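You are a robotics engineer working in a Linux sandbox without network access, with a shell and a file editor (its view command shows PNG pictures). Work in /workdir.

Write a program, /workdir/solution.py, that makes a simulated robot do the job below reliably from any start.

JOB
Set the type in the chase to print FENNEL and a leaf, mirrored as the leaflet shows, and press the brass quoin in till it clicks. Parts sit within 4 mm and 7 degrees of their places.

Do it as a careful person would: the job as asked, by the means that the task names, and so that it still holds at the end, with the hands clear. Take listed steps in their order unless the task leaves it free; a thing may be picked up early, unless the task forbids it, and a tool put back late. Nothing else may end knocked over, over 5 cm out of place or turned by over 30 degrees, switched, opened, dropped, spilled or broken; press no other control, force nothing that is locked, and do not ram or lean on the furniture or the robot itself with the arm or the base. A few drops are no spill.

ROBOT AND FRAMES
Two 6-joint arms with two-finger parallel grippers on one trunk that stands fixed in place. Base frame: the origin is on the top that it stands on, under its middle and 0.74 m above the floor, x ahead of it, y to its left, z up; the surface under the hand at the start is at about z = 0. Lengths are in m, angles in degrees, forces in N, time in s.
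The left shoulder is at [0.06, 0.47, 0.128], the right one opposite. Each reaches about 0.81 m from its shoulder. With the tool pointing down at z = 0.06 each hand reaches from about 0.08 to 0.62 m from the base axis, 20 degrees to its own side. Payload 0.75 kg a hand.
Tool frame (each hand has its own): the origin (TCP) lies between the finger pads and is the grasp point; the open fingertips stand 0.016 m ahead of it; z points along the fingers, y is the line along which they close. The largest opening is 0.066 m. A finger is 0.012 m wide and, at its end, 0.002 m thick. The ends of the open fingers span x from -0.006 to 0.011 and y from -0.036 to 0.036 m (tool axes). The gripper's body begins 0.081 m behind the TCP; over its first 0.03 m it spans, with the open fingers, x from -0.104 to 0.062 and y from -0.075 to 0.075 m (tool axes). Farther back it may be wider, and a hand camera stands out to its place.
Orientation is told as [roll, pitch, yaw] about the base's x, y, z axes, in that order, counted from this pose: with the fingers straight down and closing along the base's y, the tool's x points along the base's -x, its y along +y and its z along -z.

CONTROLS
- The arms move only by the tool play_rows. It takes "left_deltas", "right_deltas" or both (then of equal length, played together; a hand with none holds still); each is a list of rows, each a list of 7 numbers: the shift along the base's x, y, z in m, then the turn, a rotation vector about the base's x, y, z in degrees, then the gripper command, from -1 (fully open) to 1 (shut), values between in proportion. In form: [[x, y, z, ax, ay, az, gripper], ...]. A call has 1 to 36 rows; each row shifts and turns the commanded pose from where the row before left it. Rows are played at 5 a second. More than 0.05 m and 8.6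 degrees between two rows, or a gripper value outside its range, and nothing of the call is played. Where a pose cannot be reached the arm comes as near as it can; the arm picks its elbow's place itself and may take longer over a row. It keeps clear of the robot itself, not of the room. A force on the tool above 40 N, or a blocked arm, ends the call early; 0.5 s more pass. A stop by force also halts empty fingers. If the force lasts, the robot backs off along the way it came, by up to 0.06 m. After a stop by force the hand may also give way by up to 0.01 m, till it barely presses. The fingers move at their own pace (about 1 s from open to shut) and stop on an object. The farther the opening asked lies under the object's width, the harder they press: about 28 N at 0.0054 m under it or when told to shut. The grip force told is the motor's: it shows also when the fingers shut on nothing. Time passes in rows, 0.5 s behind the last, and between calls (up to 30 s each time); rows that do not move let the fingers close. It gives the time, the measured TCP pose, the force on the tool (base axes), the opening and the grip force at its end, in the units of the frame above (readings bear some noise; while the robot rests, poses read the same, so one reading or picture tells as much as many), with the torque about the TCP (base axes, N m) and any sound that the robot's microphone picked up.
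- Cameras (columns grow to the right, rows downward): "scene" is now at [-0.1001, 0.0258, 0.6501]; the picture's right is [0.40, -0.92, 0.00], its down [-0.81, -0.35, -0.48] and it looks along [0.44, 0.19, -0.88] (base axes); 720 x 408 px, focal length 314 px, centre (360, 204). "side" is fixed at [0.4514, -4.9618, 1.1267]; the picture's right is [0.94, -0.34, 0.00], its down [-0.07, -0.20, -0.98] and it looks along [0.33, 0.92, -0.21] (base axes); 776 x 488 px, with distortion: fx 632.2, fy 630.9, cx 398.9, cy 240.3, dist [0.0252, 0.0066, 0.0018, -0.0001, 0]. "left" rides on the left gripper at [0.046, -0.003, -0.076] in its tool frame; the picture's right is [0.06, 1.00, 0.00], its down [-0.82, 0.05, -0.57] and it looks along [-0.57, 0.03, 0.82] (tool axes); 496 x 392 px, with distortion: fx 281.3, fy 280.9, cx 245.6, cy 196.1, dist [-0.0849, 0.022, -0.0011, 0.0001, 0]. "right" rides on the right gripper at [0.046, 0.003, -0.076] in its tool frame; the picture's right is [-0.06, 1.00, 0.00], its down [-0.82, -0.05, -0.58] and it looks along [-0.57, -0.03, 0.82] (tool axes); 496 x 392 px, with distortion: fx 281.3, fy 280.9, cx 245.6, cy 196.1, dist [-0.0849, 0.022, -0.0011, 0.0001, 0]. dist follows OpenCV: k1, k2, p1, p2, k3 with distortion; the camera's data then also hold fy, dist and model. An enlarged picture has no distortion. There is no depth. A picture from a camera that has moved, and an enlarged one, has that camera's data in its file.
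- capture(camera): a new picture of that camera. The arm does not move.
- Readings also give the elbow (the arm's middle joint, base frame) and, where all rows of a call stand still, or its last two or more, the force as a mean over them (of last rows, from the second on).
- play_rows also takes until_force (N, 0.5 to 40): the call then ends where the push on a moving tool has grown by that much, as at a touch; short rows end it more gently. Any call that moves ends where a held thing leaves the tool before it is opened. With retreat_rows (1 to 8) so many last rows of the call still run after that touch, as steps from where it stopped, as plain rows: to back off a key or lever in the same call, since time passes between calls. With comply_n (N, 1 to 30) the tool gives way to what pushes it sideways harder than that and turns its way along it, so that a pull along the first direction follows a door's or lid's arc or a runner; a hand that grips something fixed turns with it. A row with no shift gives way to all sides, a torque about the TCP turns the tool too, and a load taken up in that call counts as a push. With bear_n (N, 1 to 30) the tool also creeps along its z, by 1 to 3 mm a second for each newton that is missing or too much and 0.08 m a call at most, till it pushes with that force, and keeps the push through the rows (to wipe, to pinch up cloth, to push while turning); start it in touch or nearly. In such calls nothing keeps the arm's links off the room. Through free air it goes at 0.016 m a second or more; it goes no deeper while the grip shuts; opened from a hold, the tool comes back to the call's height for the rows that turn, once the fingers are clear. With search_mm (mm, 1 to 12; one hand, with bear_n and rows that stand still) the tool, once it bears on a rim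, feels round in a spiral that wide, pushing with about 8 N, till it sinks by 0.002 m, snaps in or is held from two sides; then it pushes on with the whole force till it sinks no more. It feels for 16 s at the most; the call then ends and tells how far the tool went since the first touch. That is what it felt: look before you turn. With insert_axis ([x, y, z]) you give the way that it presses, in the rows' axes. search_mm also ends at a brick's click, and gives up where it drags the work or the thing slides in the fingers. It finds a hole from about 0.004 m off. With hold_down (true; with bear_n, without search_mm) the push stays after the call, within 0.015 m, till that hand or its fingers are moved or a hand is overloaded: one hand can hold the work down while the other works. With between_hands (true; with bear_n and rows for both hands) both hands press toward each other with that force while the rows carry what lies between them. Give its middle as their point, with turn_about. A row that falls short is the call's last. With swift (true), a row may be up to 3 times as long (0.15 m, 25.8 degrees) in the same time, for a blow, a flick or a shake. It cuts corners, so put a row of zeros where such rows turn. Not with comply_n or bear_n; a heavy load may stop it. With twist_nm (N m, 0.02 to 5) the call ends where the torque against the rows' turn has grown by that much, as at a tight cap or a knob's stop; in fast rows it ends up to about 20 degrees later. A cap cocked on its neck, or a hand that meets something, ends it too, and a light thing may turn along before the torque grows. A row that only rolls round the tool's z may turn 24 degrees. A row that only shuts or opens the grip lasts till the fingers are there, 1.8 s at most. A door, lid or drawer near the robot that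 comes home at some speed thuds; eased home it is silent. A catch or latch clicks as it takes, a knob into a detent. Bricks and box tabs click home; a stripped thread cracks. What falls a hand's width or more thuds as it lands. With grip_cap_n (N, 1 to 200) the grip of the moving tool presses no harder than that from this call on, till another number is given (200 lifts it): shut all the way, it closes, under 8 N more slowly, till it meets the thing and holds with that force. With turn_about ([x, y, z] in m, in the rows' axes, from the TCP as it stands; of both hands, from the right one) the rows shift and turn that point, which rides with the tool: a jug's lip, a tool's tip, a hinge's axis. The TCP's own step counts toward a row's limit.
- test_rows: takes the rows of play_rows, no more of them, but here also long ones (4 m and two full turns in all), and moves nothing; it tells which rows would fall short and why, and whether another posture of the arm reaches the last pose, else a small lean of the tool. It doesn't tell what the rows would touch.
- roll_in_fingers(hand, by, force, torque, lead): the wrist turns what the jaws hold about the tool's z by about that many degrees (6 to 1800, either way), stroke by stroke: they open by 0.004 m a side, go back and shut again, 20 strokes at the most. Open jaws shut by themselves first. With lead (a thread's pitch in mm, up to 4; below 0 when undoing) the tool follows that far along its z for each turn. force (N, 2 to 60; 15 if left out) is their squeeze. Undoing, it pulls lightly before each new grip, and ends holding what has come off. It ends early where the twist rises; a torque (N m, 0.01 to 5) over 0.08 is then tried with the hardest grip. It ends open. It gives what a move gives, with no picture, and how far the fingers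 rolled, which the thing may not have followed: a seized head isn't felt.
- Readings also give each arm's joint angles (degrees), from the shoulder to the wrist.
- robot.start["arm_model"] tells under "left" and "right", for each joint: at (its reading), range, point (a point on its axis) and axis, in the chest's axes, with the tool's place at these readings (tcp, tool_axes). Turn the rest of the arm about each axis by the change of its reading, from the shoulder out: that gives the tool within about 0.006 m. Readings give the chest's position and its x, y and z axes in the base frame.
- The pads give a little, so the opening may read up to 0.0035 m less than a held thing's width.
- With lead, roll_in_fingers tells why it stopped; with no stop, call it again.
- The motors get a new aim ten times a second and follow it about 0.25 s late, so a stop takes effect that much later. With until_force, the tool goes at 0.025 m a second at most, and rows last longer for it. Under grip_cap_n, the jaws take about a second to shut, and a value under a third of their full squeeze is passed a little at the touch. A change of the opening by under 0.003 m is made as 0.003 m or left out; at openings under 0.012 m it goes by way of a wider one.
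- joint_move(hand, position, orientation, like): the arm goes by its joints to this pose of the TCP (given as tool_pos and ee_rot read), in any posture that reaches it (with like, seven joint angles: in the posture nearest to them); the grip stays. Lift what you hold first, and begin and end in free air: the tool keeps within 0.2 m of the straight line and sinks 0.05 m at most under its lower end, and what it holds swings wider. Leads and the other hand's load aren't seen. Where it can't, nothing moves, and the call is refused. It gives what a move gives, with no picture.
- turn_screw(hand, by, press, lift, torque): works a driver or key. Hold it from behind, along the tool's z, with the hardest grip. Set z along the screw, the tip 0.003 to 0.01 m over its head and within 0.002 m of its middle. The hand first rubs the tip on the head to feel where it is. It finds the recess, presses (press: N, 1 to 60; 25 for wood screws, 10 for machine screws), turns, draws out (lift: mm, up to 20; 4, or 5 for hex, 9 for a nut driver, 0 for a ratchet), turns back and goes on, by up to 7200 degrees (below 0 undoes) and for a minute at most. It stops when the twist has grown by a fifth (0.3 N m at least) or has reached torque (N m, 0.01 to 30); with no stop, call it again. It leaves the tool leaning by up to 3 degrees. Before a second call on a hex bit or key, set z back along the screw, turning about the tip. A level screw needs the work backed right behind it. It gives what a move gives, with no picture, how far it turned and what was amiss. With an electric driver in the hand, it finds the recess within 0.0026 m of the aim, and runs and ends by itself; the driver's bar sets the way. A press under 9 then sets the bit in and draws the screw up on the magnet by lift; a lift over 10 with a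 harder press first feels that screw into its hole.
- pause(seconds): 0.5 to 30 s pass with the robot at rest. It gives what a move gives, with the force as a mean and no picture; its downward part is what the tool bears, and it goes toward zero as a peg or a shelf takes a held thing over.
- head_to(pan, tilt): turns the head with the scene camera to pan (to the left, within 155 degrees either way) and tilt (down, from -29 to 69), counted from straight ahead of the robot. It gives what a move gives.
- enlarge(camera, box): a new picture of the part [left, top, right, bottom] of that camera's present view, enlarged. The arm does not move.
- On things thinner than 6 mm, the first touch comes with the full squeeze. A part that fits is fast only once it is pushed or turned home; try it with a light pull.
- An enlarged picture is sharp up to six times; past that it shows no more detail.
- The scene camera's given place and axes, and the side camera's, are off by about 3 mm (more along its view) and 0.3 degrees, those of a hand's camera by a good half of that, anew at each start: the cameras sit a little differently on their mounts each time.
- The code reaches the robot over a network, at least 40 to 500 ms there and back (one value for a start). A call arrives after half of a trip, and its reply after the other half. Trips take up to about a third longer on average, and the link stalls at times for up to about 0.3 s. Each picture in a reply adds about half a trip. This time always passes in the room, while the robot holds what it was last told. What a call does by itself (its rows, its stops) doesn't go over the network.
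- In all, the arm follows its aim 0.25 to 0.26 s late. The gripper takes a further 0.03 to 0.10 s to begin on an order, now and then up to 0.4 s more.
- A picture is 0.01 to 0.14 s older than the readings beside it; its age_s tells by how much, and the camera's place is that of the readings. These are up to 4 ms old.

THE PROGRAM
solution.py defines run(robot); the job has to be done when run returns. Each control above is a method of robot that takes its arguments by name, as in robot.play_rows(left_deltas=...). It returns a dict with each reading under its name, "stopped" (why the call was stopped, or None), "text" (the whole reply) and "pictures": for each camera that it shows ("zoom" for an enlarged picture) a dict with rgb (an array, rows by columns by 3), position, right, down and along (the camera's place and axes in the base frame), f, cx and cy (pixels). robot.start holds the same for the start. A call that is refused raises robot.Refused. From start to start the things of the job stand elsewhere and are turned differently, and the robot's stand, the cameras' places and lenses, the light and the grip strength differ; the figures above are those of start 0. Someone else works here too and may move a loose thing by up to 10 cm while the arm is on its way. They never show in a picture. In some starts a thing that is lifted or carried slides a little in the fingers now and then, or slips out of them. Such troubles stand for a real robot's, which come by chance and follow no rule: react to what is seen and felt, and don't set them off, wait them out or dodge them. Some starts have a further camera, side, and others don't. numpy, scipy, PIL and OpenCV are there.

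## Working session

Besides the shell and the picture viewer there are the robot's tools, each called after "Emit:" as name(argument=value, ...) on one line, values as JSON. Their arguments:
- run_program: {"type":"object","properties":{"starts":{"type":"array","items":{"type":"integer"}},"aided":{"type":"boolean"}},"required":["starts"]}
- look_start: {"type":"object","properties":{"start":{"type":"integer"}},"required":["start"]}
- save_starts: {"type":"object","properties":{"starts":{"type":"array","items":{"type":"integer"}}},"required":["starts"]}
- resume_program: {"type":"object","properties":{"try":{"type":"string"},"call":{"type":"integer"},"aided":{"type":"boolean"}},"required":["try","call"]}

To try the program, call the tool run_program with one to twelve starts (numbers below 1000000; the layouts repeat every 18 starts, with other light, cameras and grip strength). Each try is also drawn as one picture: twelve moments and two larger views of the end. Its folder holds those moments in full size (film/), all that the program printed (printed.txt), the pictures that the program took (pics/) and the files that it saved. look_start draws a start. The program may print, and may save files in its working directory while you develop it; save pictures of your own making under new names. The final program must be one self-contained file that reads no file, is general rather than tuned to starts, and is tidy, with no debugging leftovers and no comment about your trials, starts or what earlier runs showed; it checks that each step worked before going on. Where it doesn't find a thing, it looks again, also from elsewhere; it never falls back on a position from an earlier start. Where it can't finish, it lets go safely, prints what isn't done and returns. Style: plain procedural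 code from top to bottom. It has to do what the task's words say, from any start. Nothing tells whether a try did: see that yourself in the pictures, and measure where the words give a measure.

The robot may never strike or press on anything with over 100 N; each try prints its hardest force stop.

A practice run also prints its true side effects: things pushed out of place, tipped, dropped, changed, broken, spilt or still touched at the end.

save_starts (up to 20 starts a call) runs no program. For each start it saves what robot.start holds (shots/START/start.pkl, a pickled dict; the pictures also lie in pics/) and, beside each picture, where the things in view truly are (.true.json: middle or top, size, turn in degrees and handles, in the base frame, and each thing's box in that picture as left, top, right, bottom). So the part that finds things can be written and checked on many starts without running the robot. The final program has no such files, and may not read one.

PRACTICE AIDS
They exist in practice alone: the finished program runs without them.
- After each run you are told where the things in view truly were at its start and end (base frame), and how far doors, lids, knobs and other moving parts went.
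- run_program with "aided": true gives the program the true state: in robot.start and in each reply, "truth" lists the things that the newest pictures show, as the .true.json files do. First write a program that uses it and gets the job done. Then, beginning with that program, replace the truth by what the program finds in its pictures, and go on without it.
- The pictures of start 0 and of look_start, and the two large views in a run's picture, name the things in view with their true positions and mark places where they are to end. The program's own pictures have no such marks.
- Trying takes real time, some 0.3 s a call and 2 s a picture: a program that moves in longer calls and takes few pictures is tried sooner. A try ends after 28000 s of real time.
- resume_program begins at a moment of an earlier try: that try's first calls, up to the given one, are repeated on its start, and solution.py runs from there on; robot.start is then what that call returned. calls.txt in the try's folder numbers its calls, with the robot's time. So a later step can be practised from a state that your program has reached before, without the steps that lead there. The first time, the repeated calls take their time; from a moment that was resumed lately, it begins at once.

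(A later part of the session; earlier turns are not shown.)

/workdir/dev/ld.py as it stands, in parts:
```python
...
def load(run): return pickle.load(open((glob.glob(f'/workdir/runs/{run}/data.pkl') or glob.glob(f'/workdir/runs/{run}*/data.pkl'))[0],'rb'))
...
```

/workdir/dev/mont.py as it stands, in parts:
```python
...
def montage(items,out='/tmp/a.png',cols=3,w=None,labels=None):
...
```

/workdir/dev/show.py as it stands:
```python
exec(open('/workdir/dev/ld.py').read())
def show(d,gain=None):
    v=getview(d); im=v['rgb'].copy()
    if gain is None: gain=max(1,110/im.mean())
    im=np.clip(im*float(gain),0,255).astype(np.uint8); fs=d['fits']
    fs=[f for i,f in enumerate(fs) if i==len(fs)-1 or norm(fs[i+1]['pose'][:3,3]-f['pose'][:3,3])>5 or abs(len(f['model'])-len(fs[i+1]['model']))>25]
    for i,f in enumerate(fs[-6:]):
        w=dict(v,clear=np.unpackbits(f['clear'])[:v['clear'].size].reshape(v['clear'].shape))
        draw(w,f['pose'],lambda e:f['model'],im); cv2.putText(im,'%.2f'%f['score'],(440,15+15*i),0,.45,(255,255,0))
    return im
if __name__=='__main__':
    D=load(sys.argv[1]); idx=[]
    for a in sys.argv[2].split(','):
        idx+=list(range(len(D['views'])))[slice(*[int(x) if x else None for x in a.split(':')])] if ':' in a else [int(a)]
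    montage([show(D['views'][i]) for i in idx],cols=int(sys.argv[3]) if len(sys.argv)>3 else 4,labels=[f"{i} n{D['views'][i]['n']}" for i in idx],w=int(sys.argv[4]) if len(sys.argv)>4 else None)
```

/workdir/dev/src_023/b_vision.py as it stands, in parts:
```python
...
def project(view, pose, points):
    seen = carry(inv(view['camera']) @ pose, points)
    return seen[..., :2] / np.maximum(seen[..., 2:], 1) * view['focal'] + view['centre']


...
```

Emit:
run_program(starts=[1,5,9,14])

```text
start 1: the program ran to its end; ended at 1376 s after 701 calls; force stops 1, the hardest at 41 N; side effects: none; picture: runs/025_start1/film.png
truly, at the start (base frame, m): leaf ornament block middle [0.323, 0.136, 0.012], turned -175.0 degrees; letter l block middle [0.2, -0.151, 0.012], turned -68.0 degrees; letter e block middle [0.389, 0.042, 0.012], turned -9.0 degrees; letter n block middle [0.352, 0.476, 0.012], turned -135.0 degrees; letter n block middle [0.349, 0.374, 0.012], turned -97.0 degrees; letter e block middle [0.133, -0.008, 0.012], turned -11.0 degrees; letter f block middle [0.205, 0.356, 0.012], turned 74.0 degrees; brass quoin middle [0.273, -0.088, 0.01], turned 142.0 degrees; letter h block middle [0.32, 0.08, 0.012], turned -90.0 degrees; type chase middle [0.225, 0.15, 0.011], turned -90.0 degrees; letter t block middle [0.32, 0.22, 0.012], turned -90.0 degrees; leaflet middle [0.618, 0.136, 0.133], turned -89.0 degrees
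truly, at the end (base frame, m): leaf ornament block middle [0.323, 0.136, 0.012], turned -175.0 degrees; letter l block middle [0.216, 0.142, 0.046], turned 34.0 degrees; letter e block middle [0.221, 0.161, 0.023], turned -92.0 degrees; letter n block middle [0.22, 0.136, 0.023], turned -92.0 degrees; letter n block middle [0.219, 0.108, 0.023], turned -92.0 degrees; letter e block middle [0.219, 0.083, 0.023], turned -92.0 degrees; letter f block middle [0.219, 0.062, 0.023], turned -92.0 degrees; brass quoin middle [0.273, -0.088, 0.01], turned 142.0 degrees; letter t block middle [0.32, 0.22, 0.012], turned -90.0 degrees; yard calathea middle [0.623, -0.455, 0.095], turned -111.0 degrees; type chase middle [0.221, 0.15, 0.011], turned -92.0 degrees; letter h block middle [0.326, 0.08, 0.012], turned -97.0 degrees
265.6 -92.7  16.4] yaw 141 off 23 n1
   v241 ident T 0.94 1.00 [315.3 215.3  19.7] yaw -91 off 16 n1
   v243 no leaf 0.89 0.51 [316.6 132.1  20.9] yaw -176 off 21 n17
   v255 ident leaf 1.00 1.00 [319.3 133.4  21.5] yaw -176 off 13 n1
  [700] look_again ['L'] TROUBLE the L was not found
Trouble: the L was not found.
Not set: L, leaf, quoin.
......................................................................................................................................................
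......................................................................................................................................................
......................................................................................................................................................
......................................................................................................................................................
......................................................................................................................................................
......................................................................................................................................................
......................................................................................................................................................
......................................................................................................................................................
......................................................................................................................................................
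......................................................................................................................................................
......................................................................................................................................................
......................................................................................................................................................
......................................................................................................................................................
......................................................................................................................................................
calls 701 views 326 cpu 416 clock [1376.4]

start 5: the program ran to its end; ended at 1162 s after 573 calls; force stops 0; side effects: none; picture: runs/025_start5/film.png
truly, at the start (base frame, m): leaf ornament block middle [0.429, 0.054, 0.012], turned -126.0 degrees; letter l block middle [0.093, 0.032, 0.012], turned -1.0 degrees; letter e block middle [0.245, -0.188, 0.012], turned -85.0 degrees; letter n block middle [0.125, 0.288, 0.012], turned 101.0 degrees; letter n block middle [0.475, 0.351, 0.012], turned -81.0 degrees; letter e block middle [0.146, -0.215, 0.012], turned 145.0 degrees; letter f block middle [0.187, 0.147, 0.012], turned 103.0 degrees; brass quoin middle [0.32, -0.123, 0.01], turned -67.0 degrees; letter h block middle [0.37, 0.03, 0.012], turned -90.0 degrees; type chase middle [0.275, 0.1, 0.011], turned -90.0 degrees; letter t block middle [0.37, 0.17, 0.012], turned -90.0 degrees; leaflet middle [0.632, 0.109, 0.133], turned -91.0 degrees
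truly, at the end (base frame, m): leaf ornament block middle [0.429, 0.054, 0.012], turned -126.0 degrees; letter l block middle [0.279, 0.063, 0.046], turned -59.0 degrees; letter e block middle [0.275, 0.111, 0.023], turned -90.0 degrees; letter n block middle [0.275, 0.086, 0.023], turned -90.0 degrees; letter n block middle [0.275, 0.058, 0.023], turned -90.0 degrees; letter e block middle [0.275, 0.033, 0.023], turned -90.0 degrees; letter f block middle [0.275, 0.012, 0.023], turned -90.0 degrees; brass quoin middle [0.32, -0.123, 0.01], turned -67.0 degrees; letter t block middle [0.37, 0.17, 0.012], turned -90.0 degrees; yard calathea middle [0.673, -0.505, 0.095], turned -111.0 degrees; type chase middle [0.275, 0.1, 0.011], turned -90.0 degrees
n1
   v154 ident T 0.86 1.00 [377.2 169.2  22.4] yaw -90 off 13 n1
   v170 no L 0.52 0.78 [390.   35.8  19.9] top [-0.  -0.6 -0.8] long [ 1.  -0.1  0. ] off 39 n17
   v172 ident quoin 0.85 1.00 [ 327.1 -126.9   19.1] yaw 113 off 12 n1
  [572] look_again ['L'] TROUBLE the L was not found
Trouble: the L was not found.
Not set: L, leaf, quoin.
......................................................................................................................................................
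......................................................................................................................................................
......................................................................................................................................................
......................................................................................................................................................
......................................................................................................................................................
......................................................................................................................................................
......................................................................................................................................................
......................................................................................................................................................
......................................................................................................................................................
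......................................................................................................................................................
......................................................................................................................................................
......................................................................................................................................................
......................................................................................................................................................
......................................................................................................................................................
calls 573 views 237 cpu 259 clock [1162.1]

start 9: the program ran to its end; ended at 1116 s after 650 calls; force stops 0; side effects: none; picture: runs/025_start9/film.png
truly, at the start (base frame, m): leaf ornament block middle [0.28, 0.376, 0.012], turned -14.0 degrees; letter l block middle [0.306, -0.149, 0.012], turned -2.0 degrees; letter e block middle [0.317, -0.085, 0.012], turned -69.0 degrees; letter n block middle [0.203, 0.495, 0.012], turned -52.0 degrees; letter n block middle [0.196, 0.358, 0.012], turned -3.0 degrees; letter e block middle [0.143, 0.006, 0.012], turned 163.0 degrees; letter f block middle [0.117, 0.297, 0.012], turned 140.0 degrees; brass quoin middle [0.152, -0.151, 0.01], turned 131.0 degrees; yard calathea middle [0.623, -0.455, 0.095], turned -111.0 degrees; letter t block middle [0.32, 0.22, 0.012], turned -90.0 degrees; leaflet middle [0.533, 0.178, 0.133], turned -101.0 degrees; type chase middle [0.225, 0.15, 0.011], turned -90.0 degrees; letter h block middle [0.32, 0.08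, 0.012], turned -90.0 degrees
truly, at the end (base frame, m): leaf ornament block middle [0.225, 0.207, 0.023], turned -90.0 degrees; letter l block middle [0.225, 0.181, 0.023], turned -90.0 degrees; letter e block middle [0.225, 0.083, 0.023], turned -90.0 degrees; letter n block middle [0.225, 0.136, 0.023], turned -90.0 degrees; letter n block middle [0.225, 0.108, 0.023], turned -90.0 degrees; letter e block middle [0.225, 0.161, 0.023], turned -90.0 degrees; letter f block middle [0.225, 0.062, 0.023], turned -90.0 degrees; brass quoin middle [0.225, 0.236, 0.021], turned -90.0 degrees; letter t block middle [0.32, 0.22, 0.012], turned -90.0 degrees; yard calathea middle [0.623, -0.455, 0.095], turned -111.0 degrees; type chase middle [0.225, 0.15, 0.011], turned -90.0 degrees; leaflet middle [0.533, 0.178, 0.133], turned -101.0 degrees; letter h block middle [0.32, 0.08, 0.012], turned -90.0 degrees
None snap
  [648] press 15 [(array([-0.5,  5.9, 14. ,  1.7,  1.5, -3.2]), [1.8, -1.7, 20.1]), (array([-0.5,  5.9, 14. ,  1.8,  1.4, -3.3]), [0.9, 0.5, 19.1])]
  [649] sight_chase 0.86 [-0.3 -2.3  1.5 -0.4  0.6  0.3]
  [649] check_seat quoin v225 0.72 [-87.3  -0.2  12.4  -0.    1.9   0.1] want -86.5
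The line is set and the quoin has clicked.
......................................................................................................................................................
......................................................................................................................................................
......................................................................................................................................................
......................................................................................................................................................
......................................................................................................................................................
......................................................................................................................................................
......................................................................................................................................................
......................................................................................................................................................
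......................................................................................................................................................
......................................................................................................................................................
......................................................................................................................................................
......................................................................................................................................................
......................................................................................................................................................
......................................................................................................................................................
calls 650 views 226 cpu 225 clock [1116.3]

start 14: the program ran to its end; ended at 1393 s after 747 calls; force stops 1, the hardest at 41 N; side effects: yd spare h was pushed out of place; picture: runs/025_start14/film.png
truly, at the start (base frame, m): letter l block middle [0.283, -0.071, 0.012], turned -126.0 degrees; letter e block middle [0.267, -0.28, 0.012], turned -46.0 degrees; letter n block middle [0.289, 0.44, 0.012], turned 118.0 degrees; letter n block middle [0.408, 0.256, 0.012], turned 149.0 degrees; letter f block middle [0.269, 0.33, 0.012], turned -90.0 degrees; brass quoin middle [0.387, -0.048, 0.01], turned -178.0 degrees; letter h block middle [0.37, 0.03, 0.012], turned -90.0 degrees; type chase middle [0.275, 0.1, 0.011], turned -90.0 degrees; letter t block middle [0.37, 0.17, 0.012], turned -90.0 degrees; leaflet middle [0.624, 0.096, 0.133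], turned -78.0 degrees
truly, at the end (base frame, m): leaf ornament block middle [0.275, 0.157, 0.023], turned -90.0 degrees; letter l block middle [0.275, 0.131, 0.023], turned -90.0 degrees; letter e block middle [0.275, 0.033, 0.023], turned -90.0 degrees; letter n block middle [0.275, 0.058, 0.023], turned 90.0 degrees; letter n block middle [0.275, 0.086, 0.023], turned -90.0 degrees; letter e block middle [0.275, 0.111, 0.023], turned -90.0 degrees; letter f block middle [0.275, 0.012, 0.023], turned -90.0 degrees; brass quoin middle [0.275, 0.186, 0.021], turned 90.0 degrees; letter t block middle [0.37, 0.17, 0.012], turned -90.0 degrees; yard calathea middle [0.673, -0.505, 0.095], turned -111.0 degrees; type chase middle [0.275, 0.1, 0.011], turned -90.0 degrees
None snap
  [745] press 15 [(array([ 7.8, -1.6, 18. , -0.9, -2. ,  2. ]), [0.7, -0.2, 11.3]), (array([ 8.1, -1.9, 17.1, -0.7, -2.3,  2. ]), [0.7, 1.9, 17.1])]
  [746] sight_chase 0.86 [ 1.1 -0.8  0.2 -0.2  0.3 -0.2]
  [746] check_seat quoin v246 0.74 [-87.4  -0.3  13.1   0.5   2.9  -0.3] want -86.5
The line is set and the quoin has clicked.
......................................................................................................................................................
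......................................................................................................................................................
......................................................................................................................................................
......................................................................................................................................................
......................................................................................................................................................
......................................................................................................................................................
......................................................................................................................................................
......................................................................................................................................................
......................................................................................................................................................
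......................................................................................................................................................
......................................................................................................................................................
......................................................................................................................................................
......................................................................................................................................................
......................................................................................................................................................
calls 747 views 247 cpu 263 clock [1392.8]
```

```bash
cd /workdir; for s in 1 14; do echo == $s; grep -A400 DROPPED runs/025_start$s/printed.txt | grep -v 'ident [T] \|push\|sight_chase\|^\.\.\.\|\] pick [A-Za-z]* $' | cut -c1-150 | head -135; done
```

```text
== 1
DROPPED E [66.  1. 69. -3.  0.  3.]
   v52 ident E 0.72 1.00 [227.   95.8  40.9] top [-0.4  0.9 -0.3] long [-0.9 -0.3  0.3] off 26 n16
   v53 ident E 0.73 1.00 [224.3  96.6  40.1] top [-0.4  0.9 -0.2] long [-0.9 -0.3  0.4] off 36 n16
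  [106] look_again E 
  [107] plan_grip E left grip yaw -180 tilt 55, hand yaw -62 tilt 55 at (array([224.,  97.,  40.]), array([-0.4,  0.9, -0.2]))
  [109] pick ['E'] TROUBLE the E does not lie where it did
Trouble: the E does not lie where it did.
   v56 ident E 0.74 1.00 [225.3  95.4  41.7] top [-0.4  0.9 -0.3] long [-0.9 -0.3  0.4] off 25 n16
   v57 ident E 0.76 1.00 [224.9  96.8  41.2] top [-0.4  0.9 -0.2] long [-0.9 -0.3  0.4] off 36 n16
   v58 no E 0.93 0.57 [386.8  39.4  17.6] yaw -9 off 24 n1
  [114] look_again E 
  [115] plan_grip E left grip yaw -180 tilt 55, hand yaw -62 tilt 55 at (array([225.,  97.,  41.]), array([-0.4,  0.9, -0.2]))
  [117] pick ['E'] TROUBLE the E does not lie where it did
Trouble: the E does not lie where it did.
   v61 ident E 0.73 1.00 [224.8  94.5  41.5] top [-0.4  0.9 -0.3] long [-0.9 -0.3  0.4] off 24 n16
   v62 ident E 0.72 1.00 [224.5  95.1  41. ] top [-0.4  0.9 -0.3] long [-0.9 -0.3  0.4] off 37 n16
  [121] look_again E 
  [122] plan_grip E left grip yaw -180 tilt 55, hand yaw -60 tilt 59 at (array([224.,  95.,  41.]), array([-0.4,  0.9, -0.3]))
  [124] pick ['E'] TROUBLE the E does not lie where it did
Trouble: the E does not lie where it did.
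   v65 ident E 0.76 1.00 [225.1  96.   41. ] top [-0.4  0.9 -0.2] long [-0.9 -0.3  0.4] off 24 n16
   v66 ident E 0.72 1.00 [226.4  96.3  39.9] top [-0.4  0.9 -0.3] long [-0.9 -0.3  0.3] off 34 n16
  [128] look_again E 
  [129] plan_grip E left grip yaw -180 tilt 55, hand yaw -62 tilt 55 at (array([226.,  96.,  40.]), array([-0.4,  0.9, -0.3]))
  [131] pick ['E'] TROUBLE the E does not lie where it did
Trouble: the E does not lie where it did.
   v69 ident E 0.75 1.00 [225.   95.8  41.6] top [-0.4  0.9 -0.2] long [-0.9 -0.3  0.4] off 24 n16
   v70 ident E 0.73 1.00 [226.3  96.2  40.5] top [-0.4  0.9 -0.3] long [-0.9 -0.3  0.3] off 37 n16
  [135] look_again E 
  [136] plan_grip E left grip yaw -180 tilt 55, hand yaw -63 tilt 55 at (array([226.,  96.,  41.]), array([-0.4,  0.9, -0.3]))
  [138] pick ['E'] TROUBLE the E does not lie where it did
Trouble: the E does not lie where it did.
   v73 ident E 0.73 1.00 [225.1  95.   41.7] top [-0.4  0.9 -0.3] long [-0.9 -0.3  0.4] off 24 n16
   v74 ident E 0.73 1.00 [224.9  95.7  41.1] top [-0.4  0.9 -0.3] long [-0.9 -0.3  0.4] off 38 n16
  [142] look_again E 
  [145] plan_grip E left grip yaw -180 tilt 90, hand yaw -69 tilt 32 at (array([225.,  96.,  41.]), array([-0.4,  0.9, -0.3]))
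   v75 ident E 0.61 1.00 [223.6  97.5  39. ] top [-0.4 -0.1 -0.9] long [ 0.9  0.3 -0.4] off 5 n17
   v76 ident E 0.71 1.00 [223.5  95.6  39.2] top [-0.3  0.9 -0.2] long [-0.8 -0.2  0.5] off 8 n17
  [149] pick ['E'] TROUBLE the E does not lie where it did
Trouble: the E does not lie where it did.
  [151] plan_grip E left grip yaw 0 tilt 125, hand yaw 97 tilt 38 at (array([223.,  96.,  39.]), array([-0.3,  0.9, -0.2]))
   v77 ident E 0.73 1.00 [224.7  95.2  39.7] top [-0.3  1.   0. ] long [-0.9 -0.3  0.4] off 9 n17
   v78 ident E 0.70 1.00 [224.4  94.8  39.3] top [-0.3  1.   0. ] long [-0.9 -0.3  0.4] off 10 n17
   !! 166 stopped in row 2 (left hand): the force on the tool passed its limit at 41 N (the readings are from after the stop); the commanded pose is n
  [166] pick ['E'] TROUBLE stopped in row 2 (left hand): the force on the tool passed its limit at 41 N (the readings are from after the stop); the co
Trouble: stopped in row 2 (left hand): the force on the tool passed its limit at 41 N (the readings are from after the stop); the commanded pose is no
  [168] plan_grip E right grip yaw 0 tilt 125, hand yaw 99 tilt 42 at (array([224.,  95.,  39.]), array([-0.3,  1. ,  0. ]))
   v79 ident E 0.55 1.00 [215.7 104.9  40.1] top [-0.3 -0.1 -0.9] long [ 0.9  0.2 -0.3] off 15 n17
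   v80 ident E 0.76 1.00 [211.2 104.8  44.1] top [0.1 1.  0. ] long [-0.9  0.   0.4] off 11 n17
  [175] pick ['E'] TROUBLE the E does not lie where it did
Trouble: the E does not lie where it did.
  [177] plan_grip E left grip yaw 0 tilt 90, hand yaw 87 tilt 26 at (array([211., 105.,  44.]), array([0.1, 1. , 0. ]))
   v81 ident E 0.75 1.00 [215.1 101.4  41.9] top [0. 1. 0.] long [-0.9  0.   0.5] off 8 n17
   v82 ident E 0.84 1.00 [221.4  98.   43.9] top [ 0.9 -0.  -0.5] long [ 0.5 -0.3  0.8] off 15 n17
  [181] pick ['E'] TROUBLE the E does not lie where it did
Trouble: the E does not lie where it did.
  [182] plan_grip E left grip yaw 90 tilt 90, hand yaw -97 tilt 34 at (array([221.,  98.,  44.]), array([0.2, 1. , 0.2]))
   v83 ident E 0.74 1.00 [221.8 102.9  44.6] top [0.1 1.  0.1] long [-1.   0.1  0.2] off 15 n17
  [185] pick ['E'] TROUBLE the E does not lie where it did
Trouble: the E does not lie where it did.
  [186] plan_grip E left grip yaw 180 tilt 90, hand yaw 84 tilt 13 at (array([222., 103.,  45.]), array([0.1, 1. , 0.1]))
   v84 ident E 0.83 1.00 [215.6 101.3  41.6] top [0.1 1.  0. ] long [-0.9  0.1  0.4] off 10 n17
   v85 ident E 0.70 1.00 [215.9 101.3  40.7] top [0.1 1.  0. ] long [ 0.9 -0.1 -0.4] off 10 n17
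  [194] look_in_hand left v86 0.91 [  10.4    0.5  -13.7  -98.     0.8 -150.4]
  [198] look_in_hand left v87 0.74 [   6.1    0.7  -18.1 -127.5   -1.1 -124.3]
   v88 ident E 0.89 1.00 [109.  112.4  22.6] top [-0.7  0.7  0. ] long [-0.7 -0.7 -0. ] off 14 n2
  [204] put_down left [102. 120.  13. -35. -85. -37.]
  [205] plan_grip E left grip yaw 0 tilt 55, hand yaw -46 tilt 35 at (array([109., 112.,  23.]), array([-0.7,  0.7,  0. ]))
   v89 ident E 0.83 1.00 [109.1 113.8  21.1] top [-0.7  0.7 -0. ] long [-0.7 -0.7 -0. ] off 11 n2
   v90 ident E 0.87 1.00 [109.4 113.5  20.8] top [-0.7  0.7 -0. ] long [-0.7 -0.7 -0. ] off 10 n2
  [216] look_in_hand left v91 0.75 [-13.3  -0.2  -9.    0.2 -53.3   0.1]
  [219] look_in_hand left v92 0.82 [-12.8   0.3 -10.5  -0.2 -54.4   0.1]
   v93 ident E 0.93 1.00 [102.7 150.6  20.7] yaw -45 off 6 n1
  [225] put_down left [102. 151.  21.   0.   0. -45.]
  [226] plan_grip E left grip yaw 0 tilt 0, hand yaw -45 tilt 0 at (array([102., 151.,  21.]), array([0., 0., 1.]))
   v94 ident E 0.90 1.00 [102.5 151.7  18.1] yaw -45 off 0 n1
   v95 ident E 0.90 1.00 [102.9 151.6  19.2] yaw -45 off 0 n1
  [236] look_in_hand left v96 0.75 [-4.5  0.2 -6.4 -0.3  0.2 -0.4]
  [239] look_in_hand left v97 0.68 [-4.2  0.3 -8.5 -0.3  0.2 -0.1]
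  [247] check_seat E v98 0.82 [65.7 -0.1 11.8 -0.6  0.   0.7] want 66.7
  [248] plan_grip N left grip yaw 180 tilt 0, hand yaw -99 tilt 0 at (array([348., 364.,  20.]), array([0., 0., 1.]))
   v99 ident N 0.93 1.00 [348.6 370.1  20.8] yaw 83 off 6 n1
   v100 ident N 0.92 1.00 [348.2 369.9  21.5] yaw 83 off 0 n1
  [257] look_in_hand left v101 0.84 [-3.   0.2 -4.7  0.  -0.3  0. ]
  [260] look_in_hand left v102 0.75 [-3.1  0.3 -4.6  0.2 -0.4 -0.1]
  [268] check_seat N v103 0.88 [41.1 -0.7 10.8  0.1 -0.2 -0. ] want 42.0
  [269] plan_grip N left grip yaw 180 tilt 0, hand yaw -136 tilt 0 at (array([353., 467.,  20.]), array([0., 0., 1.]))
   v104 ident N 0.91 1.00 [351.4 471.8  21.6] yaw 45 off 5 n1
   v105 ident N 0.82 1.00 [351.9 471.4  20.6] yaw 45 off 1 n1
   v106 ident N 0.83 1.00 [352.2 472.1  21.9] yaw 45 off 1 n1
  [282] look_in_hand left v107 0.82 [-2.8  0.2 -7.3 -0.4 -0.4 -0.2]
DROPPED N [64. 17. 59.  1.  2. 10.]
   v111 ident N 0.80 1.00 [285.6  89.8  22.5] top [ 1.  0. -0.] long [ 0. -0.  1.] off 20 n13
  [289] look_again N 
  [290] plan_grip N left grip yaw 90 tilt 55, hand yaw -179 tilt 35 at (array([286.,  90.,  23.]), array([ 1.,  0., -0.]))
   v112 ident N 0.79 1.00 [286.7  88.2  26. ] top [ 1.  0. -0.] long [0. 0. 1.] off 11 n14
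   v113 ident N 0.79 1.00 [286.6  87.8  25.7] top [ 1.  0. -0.] long [ 0. -0.  1.] off 10 n14
  [300] look_in_hand left v114 0.87 [-11.5   0.2  -9.7  43.1 -42.9 -82.3]
  [304] look_in_hand left v115 0.39 [-11.5   0.2  -9.7  43.1 -42.9 -82.3]
   v116 ident N 0.77 1.00 [118.8 100.6  22.6] top [ 0.  0. -1.] long [0.7 0.7 0. ] off 7 n2
  [310] put_down left [ 119.  101.    3.  -69. -166.   -2.]
  [311] plan_grip N left grip yaw 90 tilt 145, hand yaw -135 tilt 34 at (array([119., 101.,  23.]), array([ 0.,  0., -1.]))
   v117 ident N 0.88 1.00 [120.  100.3  23. ] top [ 0.  0. -1.] long [0.7 0.7 0. ] off 1 n2
   v118 ident N 0.89 1.00 [119.7 100.4  22.8] top [ 0.  0. -1.] long [0.7 0.7 0. ] off 0 n2
  [322] look_in_hand left v119 0.93 [  -9.7    0.1  -25.   106.5 -107.2  -33.5]
  [325] look_in_hand left v120 0.88 [ -10.1   -0.   -24.4  105.6 -107.2  -33.7]
   v121 ident N 0.83 1.00 [117.7 135.2  25.4] top [ 0.7 -0.7  0. ] long [-0. -0.  1.] off 18 n2
  [331] put_down left [ 111.  142.   15.   43. -102. -102.]
  [332] plan_grip N left grip yaw 90 tilt 55, hand yaw -46 tilt 36 at (array([118., 135.,  25.]), array([-0.7,  0.7, -0. ]))
   v122 ident N 0.86 1.00 [118.8 135.8  24. ] top [ 0.7 -0.7  0. ] long [-0.  0.  1.] off 10 n2
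   v123 ident N 0.89 1.00 [118.9 135.1  24. ] top [ 0.7 -0.7  0. ] long [-0.  0.  1.] off 11 n2
  [342] look_in_hand left v124 0.79 [-11.3   0.2 -10.4  43.1 -42.4 -82.6]
  [345] look_in_hand left v125 0.92 [-11.3   0.3 -10.2  41.8 -41.5 -82.9]
   v126 ident N 0.92 1.00 [100.9 184.   20.7] yaw 45 off 2 n1
  [351] put_down left [101. 184.  21.   0.   0.  45.]
  [352] plan_grip N left grip yaw 180 tilt 0, hand yaw -135 tilt 0 at (array([101., 184.,  21.]), array([0., 0., 1.]))
   v127 ident N 0.82 1.00 [101.5 184.3  18.8] yaw 46 off 0 n1
   v128 ident N 0.88 1.00 [101.7 184.2  19.8] yaw 46 off 0 n1
  [360] look_in_hand left v129 0.85 [-2.8  0.2 -5.   0.9 -0.3 -0.1]
  [363] look_in_hand left v130 0.76 [-2.6  0.2 -5.5  1.  -0.2  0.1]
  [371] check_seat N v131 0.89 [13.9 -0.7 10.8  0.1 -0.2  0.2] want 14.5
  [372] plan_grip E left grip yaw 180 tilt 15, hand yaw 170 tilt 15 at (array([382.,  31.,  20.]), array([0., 0., 1.]))
   v132 ident E 0.93 1.00 [385.7  39.3  21.4] yaw -9 off 9 n1
   v133 ident E 0.73 1.00 [386.1  38.4  22.1] yaw -9 off 1 n1
   v134 ident E 0.79 1.00 [386.8  37.8  19.3] yaw -8 off 0 n1
  [388] look_in_hand left v135 0.84 [ -7.7   0.2  -3.6 -29.3  -0.8 177.3]
  [392] look_in_hand left v136 0.92 [ -7.1   0.3  -5.8 -24.9  -1.1 178.2]
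   v137 ident E 0.89 1.00 [176.3 -41.5  18.8] yaw -135 off 0 n1
  [398] put_down left [ 176.  -42.   19.   -0.   -0. -135.]
  [399] plan_grip E left grip yaw 0 tilt 0, hand yaw -135 tilt 0 at (array([176., -42.,  19.]), array([ 0., -0.,  1.]))
   v138 ident E 0.87 1.00 [176.2 -41.8  18. ] yaw -135 off 0 n1
   v139 ident E 0.93 1.00 [176.4 -42.   19.3] yaw -135 off 1 n1
  [410] look_in_hand left v140 0.79 [-2.6  0.2 -9.9  0.3  1.6 -0.1]
  [414] look_in_hand left v141 0.73 [ -2.7   0.4 -10.1  -0.    1.2  -0.2]
  [422] check_seat E v142 0.83 [-11.7  -0.8  12.5  -0.5   0.   -0.3] want -10.3
== 14
DROPPED E [ 69.  -4.  69.  -1.   1. 129.]
   v44 no E 0.87 0.50 [163.6  29.6  18. ] yaw 92 off 22 n17
   v45 ident quoin 0.83 1.00 [383.3 -46.6  22.3] yaw 3 off 13 n1
   v50 ident E 0.81 1.00 [165.6  31.5  21.8] yaw 92 off 11 n1
  [103] look_again E 
  [105] plan_grip E right grip yaw 180 tilt 0, hand yaw 139 tilt 0 at (array([ 248., -273.,   19.]), array([0., 0., 1.]))
   v51 ident E 0.88 1.00 [ 262.7 -278.    19.8] yaw -46 off 15 n1
   v52 ident E 0.86 1.00 [ 262.1 -278.2   20.7] yaw -46 off 0 n1
  [114] look_in_hand right v53 0.80 [  -3.4    0.1   -6.1   -0.2    0.4 -179.8]
  [117] look_in_hand right v54 0.83 [  -3.4    0.1   -5.7   -1.4    1.2 -179.6]
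   v55 ident E 0.83 1.00 [144.3 -42.3  17.5] yaw -90 off 1 n1
  [123] put_down right [145. -41.  18.   0.   0. -90.]
  [125] plan_grip E left grip yaw 0 tilt 0, hand yaw -90 tilt 0 at (array([145., -41.,  18.]), array([0., 0., 1.]))
   v56 ident E 0.88 1.00 [149.  -44.3  19.9] yaw -90 off 5 n1
   v57 ident E 1.00 1.00 [148.5 -44.3  21.5] yaw -90 off 1 n1
  [134] look_in_hand left v58 0.82 [-2.2  0.2 -4.7 -0.2  0.7  0.4]
  [137] look_in_hand left v59 0.64 [-2.1  0.3 -5.  -0.2  0.8  0.3]
  [145] check_seat E v60 0.81 [65.4  0.2 11.   0.1  0.4 -0.3] want 66.7
  [146] plan_grip N left grip yaw 180 tilt 0, hand yaw -61 tilt 0 at (array([289., 443.,  18.]), array([0., 0., 1.]))
   v61 ident N 0.90 1.00 [287.8 442.4  17.1] yaw 118 off 1 n1
   v62 ident N 0.93 1.00 [288.2 442.2  18.4] yaw 118 off 1 n1
  [155] look_in_hand left v63 0.86 [-3.3  0.1 -6.4 -0.4  0.3  0.2]
  [157] look_in_hand left v64 0.81 [-3.6  0.1 -6.1  0.2 -0.2  0.4]
  [165] check_seat N v65 0.90 [41.   0.2 10.8  0.4 -0.1  0.1] want 42.0
  [166] plan_grip N left grip yaw 90 tilt 15, hand yaw -121 tilt 15 at (array([410., 260.,  17.]), array([0., 0., 1.]))
   v66 ident N 1.01 1.00 [409.7 256.3  20.1] yaw 148 off 4 n1
   v67 ident N 0.69 1.00 [409.7 256.8  18. ] yaw 148 off 1 n1
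   v68 ident N 0.87 1.00 [409.4 257.1  18.9] yaw 148 off 0 n1
  [178] look_in_hand left v69 0.91 [ -7.5   0.   -6.6 -12.1 -12.1  89.3]
DROPPED N [ 90.  17.  60.   3.   4. 128.]
   v71 no leaf 0.52 0.33 [272.5  21.8  38.4] yaw -90 off 26 n13
   v72 ident N 0.75 1.00 [361.5   5.2  23.8] top [-0.4  0.9 -0. ] long [-0.9 -0.4 -0. ] off 19 n2
  [187] look_again N 
  [189] plan_grip N left grip yaw -180 tilt 55, hand yaw -67 tilt 35 at (array([361.,   5.,  24.]), array([-0.4,  0.9, -0. ]))
   v75 ident N 0.65 1.00 [364.3   3.2  24.4] top [-0.4  0.9  0. ] long [-0.9 -0.4 -0. ] off 7 n2
   v76 ident N 0.77 1.00 [365.    3.3  24.9] top [-0.4  0.9 -0. ] long [-0.9 -0.4 -0. ] off 10 n2
   v77 ident N 0.78 1.00 [364.9   3.2  24.6] top [-0.4  0.9 -0. ] long [-0.9 -0.4  0. ] off 10 n2
   !! 208 stopped in row 2 (left hand): the force on the tool passed its limit at 41 N (the readings are from after the stop); the commanded pose is n
  [208] pick ['N'] TROUBLE stopped in row 2 (left hand): the force on the tool passed its limit at 41 N (the readings are from after the stop); the co
Trouble: stopped in row 2 (left hand): the force on the tool passed its limit at 41 N (the readings are from after the stop); the commanded pose is no
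  [209] plan_grip N left grip yaw -180 tilt 55, hand yaw -67 tilt 37 at (array([365.,   3.,  25.]), array([-0.4,  0.9, -0. ]))
   v78 ident N 0.65 1.00 [364.8   2.9  23.8] top [-0.4  0.9 -0. ] long [-0.9 -0.4 -0. ] off 10 n2
   v79 ident N 0.81 1.00 [364.9   3.1  24.8] top [-0.4  0.9 -0. ] long [-0.9 -0.4 -0. ] off 10 n2
   v80 ident N 0.81 1.00 [365.    3.4  24.7] top [-0.4  0.9 -0. ] long [-0.9 -0.4  0. ] off 10 n2
  [222] look_in_hand left v81 0.74 [ -12.6   -0.2   -9.5   82.1    0.8 -160.2]
  [225] look_in_hand left v82 0.86 [ -11.7    0.1  -10.5   80.4   -0.1 -160.8]
   v83 ident N 0.86 1.00 [159.2 112.3  22.1] yaw 44 off 3 n1
  [231] put_down left [160. 113.  22.   0.   0.  44.]
  [232] plan_grip N left grip yaw 180 tilt 0, hand yaw -136 tilt 0 at (array([160., 113.,  22.]), array([0., 0., 1.]))
   v84 ident N 0.82 1.00 [159.8 111.7  21.1] yaw 44 off 1 n1
   v85 ident N 0.81 1.00 [160.2 111.8  21.1] yaw 44 off 0 n1
  [242] look_in_hand left v86 0.87 [-3.5  0.  -3.6  1.2 -0.3  0.1]
  [245] look_in_hand left v87 0.81 [-3.3  0.1 -4.1  1.2 -0.1  0.4]
  [253] check_seat N v88 0.88 [13.  -0.1 11.   0.6 -0.1 -1.3] want 14.5
  [254] plan_grip E left grip yaw 180 tilt 0, hand yaw -88 tilt 0 at (array([166.,  30.,  22.]), array([0., 0., 1.]))
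   v89 ident E 0.89 1.00 [168.4  27.4  20.3] yaw 91 off 4 n1
   v90 ident E 0.92 1.00 [167.9  27.3  21.5] yaw 91 off 0 n1
  [265] look_in_hand left v91 0.82 [  -4.5    0.1   -8.2   -0.4   -2.  -179.7]
  [268] look_in_hand left v92 0.83 [ -4.7   0.1  -7.8   0.2   2.3 179.6]
   v93 ident E 0.87 1.00 [158.4  65.8  21.9] yaw -43 off 0 n1
  [274] put_down left [158.  67.  22.   0.   0. -43.]
  [275] plan_grip E left grip yaw 0 tilt 0, hand yaw -43 tilt 0 at (array([158.,  67.,  22.]), array([0., 0., 1.]))
   v94 ident E 0.86 1.00 [158.5  67.1  18.1] yaw -44 off 1 n1
   v95 ident E 0.94 1.00 [158.   66.9  20.3] yaw -44 off 1 n1
  [284] look_in_hand left v96 0.78 [-2.4  0.1 -3.6  0.7 -0.   0.3]
  [287] look_in_hand left v97 0.72 [-2.   0.3 -4.4 -0.   0.6  0.3]
  [295] check_seat E v98 0.79 [-12.1  -0.5  11.    0.1   0.7   0.1] want -10.3
  [297] plan_grip L right grip yaw 180 tilt 0, hand yaw 54 tilt 0 at (array([287., -68.,  18.]), array([ 0., -0.,  1.]))
   v99 ident L 0.71 1.00 [281.2 -68.7  17.5] yaw -127 off 6 n1
   v100 ident L 0.84 1.00 [280.1 -69.3  20.4] yaw -127 off 1 n1
  [307] look_in_hand right v101 0.86 [ -4.9   0.   -5.3   1.    0.4 180. ]
  [310] look_in_hand right v102 0.86 [ -4.9   0.1  -5.2   0.7   0.8 179.9]
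   v103 ident L 0.80 1.00 [159.2 -42.1  18.4] yaw -135 off 1 n1
  [316] put_down right [ 159.  -42.   19.   -0.   -0. -135.]
  [318] plan_grip L left grip yaw 0 tilt 0, hand yaw -135 tilt 0 at (array([159., -42.,  19.]), array([ 0., -0.,  1.]))
   v104 ident L 0.84 1.00 [163.7 -45.4  18.2] yaw -135 off 5 n1
   v105 ident L 0.89 1.00 [163.1 -45.5  19.3] yaw -135 off 0 n1
  [331] look_in_hand left v106 0.89 [-5.1  0.  -6.6  0.4  0.   0.5]
DROPPED L [38.  6. 72.  2.  0. 40.]
   v116 no leaf 0.54 0.35 [272.2  20.8  38.4] yaw -91 off 12 n16
   v117 ident L 0.80 1.00 [350.2  -1.2  20.5] top [1. 0. 0.] long [-0.  1.  0.] off 23 n2
  [349] look_again L 
  [350] plan_grip L right grip yaw -180 tilt 90, hand yaw -179 tilt 1 at (array([350.,  -1.,  20.]), array([1., 0., 0.]))
   v120 ident L 0.85 1.00 [350.2  -0.1  21.9] top [1. 0. 0.] long [-0.  1. -0.] off 10 n2
   v121 ident L 0.79 1.00 [351.   -1.3  19.2] top [ 1.   0.  -0.1] long [-0.  1. -0.] off 11 n2
   v122 ident L 0.69 1.00 [351.2  -1.5  17.8] top [1. 0. 0.] long [-0.  1. -0.] off 10 n2
  [368] look_in_hand right v123 0.86 [ -13.2   -1.3  -19.4  130.8   -1.1 -122.8]
  [371] look_in_hand right v124 0.72 [ -13.6   -1.1  -18.9  132.2    0.5 -121.8]
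   v125 ident L 0.81 1.00 [163.1 -34.4  20.4] top [0.7 0.7 0. ] long [-0.7  0.7  0. ] off 15 n2
  [378] put_down right [170. -27.  10. -35.  85.  36.]
  [381] plan_grip L left grip yaw -180 tilt 55, hand yaw -134 tilt 35 at (array([163., -34.,  20.]), array([0.7, 0.7, 0. ]))
   v126 ident L 0.75 1.00 [168.3 -36.2  18.7] top [-0. -0. -1.] long [ 0.7 -0.7  0. ] off 5 n2
   v127 ident L 0.76 1.00 [167.7 -36.8  19.5] top [ 0.7  0.7 -0. ] long [-0.7  0.7 -0. ] off 9 n2
  [391] look_in_hand left v128 0.89 [ -13.1    0.4   -6.7   80.9   -0.1 -160.4]
  [394] look_in_hand left v129 0.78 [ -11.9   -0.    -8.9   81.7   -0.  -160. ]
   v130 ident L 0.88 1.00 [155.9  53.8  19.9] yaw -43 off 7 n1
  [401] put_down left [156.  53.  20.   0.   0. -43.]
  [402] plan_grip L left grip yaw 0 tilt 0, hand yaw -43 tilt 0 at (array([156.,  53.,  20.]), array([0., 0., 1.]))
   v131 ident L 0.83 1.00 [158.   55.2  18.5] yaw -43 off 3 n1
   v132 ident L 0.95 1.00 [156.6  55.2  19.8] yaw -43 off 1 n1
  [413] look_in_hand left v133 0.92 [-4.5  0.2 -4.6 -0.8 -0.1 -0.3]
  [416] look_in_hand left v134 0.70 [-4.3  0.3 -4.5 -0.4  0.4 -0.1]
  [424] check_seat L v135 0.85 [-32.5  -0.7  12.5  -1.9  -0.3  -1. ] want -30.2
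  [425] plan_grip leaf left grip yaw 0 tilt 0, hand yaw -12 tilt 0 at (array([110., 186.,  22.]), array([0., 0., 1.]))
   v136 ident leaf 0.95 1.00 [108.6 183.6  20.7] yaw -12 off 3 n1
   v137 ident leaf 0.97 1.00 [108.2 183.7  20.9] yaw -13 off 1 n1
  [437] look_in_hand left v138 0.93 [-3.1  0.2 -5.9 -0.7 -0.2  0.2]
DROPPED leaf [-37.  -8.  58.   2.   0. 140.]
   v143 no leaf 0.63 1.00 [277.4 175.4  36.2] top [ 0. -1. -0.] long [ 0.4 -0.   0.9] off 23 n16
   v144 no leaf 0.63 1.00 [276.9 176.3  43.3] top [-0. -1. -0.] long [ 0.3 -0.   1. ] off 18 n16
   v146 no leaf 0.66 1.00 [277.8 173.9  39.8] top [-0. -1.  0.] long [ 0.4 -0.   0.9] off 30 n16
   v148 ident leaf 0.82 1.00 [277.6 174.6  43.3] top [-0. -1.  0.] long [0.3 0.  0.9] off 25 n16
  [454] look_again leaf 
  [455] plan_grip leaf left grip yaw 90 tilt 55, hand yaw 83 tilt 39 at (array([278., 175.,  43.]), array([-0., -1.,  0.]))
   v152 ident leaf 0.85 1.00 [277.5 173.4  40.9] top [-0. -1. -0.] long [ 0.4 -0.   0.9] off 11 n17
   v153 ident leaf 0.86 1.00 [277.  173.5  40.6] top [-0. -1. -0.] long [ 0.4 -0.   0.9] off 10 n17
  [469] look_in_hand left v154 0.85 [-10.4   0.1 -11.5  41.8 -41.6 -82.3]
  [472] look_in_hand left v155 0.55 [-10.4   0.1 -11.5  41.8 -41.6 -82.3]
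   v156 ident leaf 0.80 1.00 [168.2 116.8  19.3] top [ 0.7 -0.7 -0. ] long [ 0. -0.  1.] off 23 n2
  [478] put_down left [161. 124.   9. -35. -84. -36.]
  [479] plan_grip leaf left grip yaw 0 tilt 55, hand yaw -46 tilt 34 at (array([168., 117.,  19.]), array([-0.7,  0.7,  0. ]))
   v157 ident leaf 0.89 1.00 [163.7 118.3  24.9] top [ 0. -0. -1.] long [ 0.7 -0.7  0. ] off 5 n2
  [481] pick ['leaf'] TROUBLE the leaf does not lie where it did
Trouble: the leaf does not lie where it did.
  [482] plan_grip leaf left grip yaw 90 tilt 145, hand yaw -135 tilt 35 at (array([164., 118.,  25.]), array([ 0., -0., -1.]))
   v158 ident leaf 0.86 1.00 [165.  120.5  23.4] top [ 0. -0. -1.] long [ 0.7 -0.7  0. ] off 2 n2
   v159 ident leaf 0.84 1.00 [164.5 120.   23.3] top [ 0. -0. -1.] long [ 0.7 -0.7  0. ] off 1 n2
  [489] pick ['leaf'] TROUBLE the fingers did not close on the leaf
Trouble: the fingers did not close on the leaf.
   v164 ident leaf 0.81 1.00 [164.6 123.2  24.4] top [ 0. -0. -1.] long [ 0.7 -0.7  0. ] off 20 n2
  [496] look_again leaf 
  [497] plan_grip leaf left grip yaw 90 tilt 145, hand yaw 135 tilt 34 at (array([165., 123.,  24.]), array([ 0., -0., -1.]))
   v166 ident leaf 0.85 1.00 [163.9 121.   23.3] top [-0. -0. -1.] long [ 0.7 -0.7  0. ] off 2 n2
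   v167 ident leaf 0.86 1.00 [163.3 120.7  23.1] top [-0. -0. -1.] long [ 0.7 -0.7  0. ] off 1 n2
  [505] look_in_hand left v168 0.89 [ -10.1    0.   -25.8  107.7 -106.8  -33.7]
```

```bash
cd /workdir && for s in 1 5; do echo == $s; grep -A40 'DROPPED L' runs/025_start$s/printed.txt | grep -v 'ident [TH] ' | cut -c1-150 | head -24; done; cat > /tmp/s.py <<'EOF'
exec(open('/workdir/dev/show.py').read().split("if __name__")[0])
ims=[];lab=[]
for run,c in (('025_start1',(216,142,46)),('025_start5',(279,63,46))):
    D=load(run); n=0
    for i,d in enumerate(D['views']):
        f=d.get('ident')
        if f and len(f['line'])==5 and f['handled'] and n<8:
            v=dict(camera=d['camera'],focal=np.array([d['pic']['f']]*2),centre=np.array([d['pic']['cx'],d['pic']['cy']]))
            u=project(v,np.eye(4),c)
            if norm(u-(248,196))<130 and norm(f['spot'][:2]-c[:2])<45: ims.append(show(d)); lab.append(run[-2:]+' %d %.0f'%(i,norm(f['spot'][:2]-c[:2]))); n+=1
    del D
montage(ims,cols=4,labels=lab,w=340)
EOF
python3 /tmp/s.py
```

```text
== 1
DROPPED L [ 12.  -6.  78.   4.   2. 121.]
   v154 no L 0.60 1.00 [210.5  60.4  39.9] top [ 1.  -0.1 -0.2] long [0.3 0.4 0.9] off 19 n16
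   v166 no T 0.68 0.25 [212.2  96.1  37.9] yaw 179 off 25 n16
   v175 no H 0.73 0.36 [220.7  65.6  38.6] yaw 179 off 9 n16
   v178 no T 0.51 0.40 [277.3 -90.7  20.8] yaw 143 off 19 n1
   v189 ident quoin 0.92 1.00 [267.3 -93.7  17.7] yaw 142 off 23 n1
   v196 ident L 0.83 0.90 [324.1 140.   19.6] top [ 0.1 -0.9  0.5] long [-0.   0.5  0.9] off 16 n17
  [517] look_again L 
  [518] plan_grip L left grip yaw 90 tilt 55, hand yaw 94 tilt 7 at (array([324., 140.,  20.]), array([ 0.1, -0.9,  0.5]))
   v201 ident leaf 0.92 1.00 [319.3 132.6  20.5] yaw -176 off 9 n1
  [520] pick ['L'] TROUBLE the L does not lie where it did
Trouble: the L does not lie where it did.
   v204 no quoin 0.54 0.28 [224.2 143.1  39.3] yaw -2 off 26 n16
   v217 no H 0.57 0.32 [220.6  80.8  38.5] yaw -1 off 31 n16
   v218 no H 0.58 0.41 [220.3  64.2  37.5] yaw 179 off 7 n16
   v234 no quoin 0.53 0.36 [218.5  63.9  37.9] yaw -3 off 4 n16
   v236 ident quoin 0.92 1.00 [265.6 -92.7  16.4] yaw 141 off 23 n1
   v243 no leaf 0.89 0.51 [316.6 132.1  20.9] yaw -176 off 21 n17
   v255 ident leaf 1.00 1.00 [319.3 133.4  21.5] yaw -176 off 13 n1
  [700] look_again ['L'] TROUBLE the L was not found
Trouble: the L was not found.
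Not set: L, leaf, quoin.
......................................................................................................................................................
......................................................................................................................................................
== 5
DROPPED L [38.  8. 66. -2.  0. 34.]
   v123 no L 0.50 0.25 [276.3  91.4  38.1] yaw 0 off 29 n16
   v133 no quoin 0.51 0.19 [279.5  22.6  37.9] yaw -1 off 8 n16
   v142 no L 0.71 0.40 [294.2  70.3  38.9] yaw -59 off 9 n16
   v147 no leaf 0.51 0.25 [285.8  33.4  38. ] yaw -90 off 27 n16
   v152 ident leaf 0.91 1.00 [436.7  53.5  19.2] yaw -125 off 11 n1
   v170 no L 0.52 0.78 [390.   35.8  19.9] top [-0.  -0.6 -0.8] long [ 1.  -0.1  0. ] off 39 n17
   v172 ident quoin 0.85 1.00 [ 327.1 -126.9   19.1] yaw 113 off 12 n1
  [572] look_again ['L'] TROUBLE the L was not found
Trouble: the L was not found.
Not set: L, leaf, quoin.
......................................................................................................................................................
......................................................................................................................................................
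......................................................................................................................................................
......................................................................................................................................................
......................................................................................................................................................
......................................................................................................................................................
......................................................................................................................................................
......................................................................................................................................................
......................................................................................................................................................
......................................................................................................................................................
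......................................................................................................................................................
......................................................................................................................................................
......................................................................................................................................................
```

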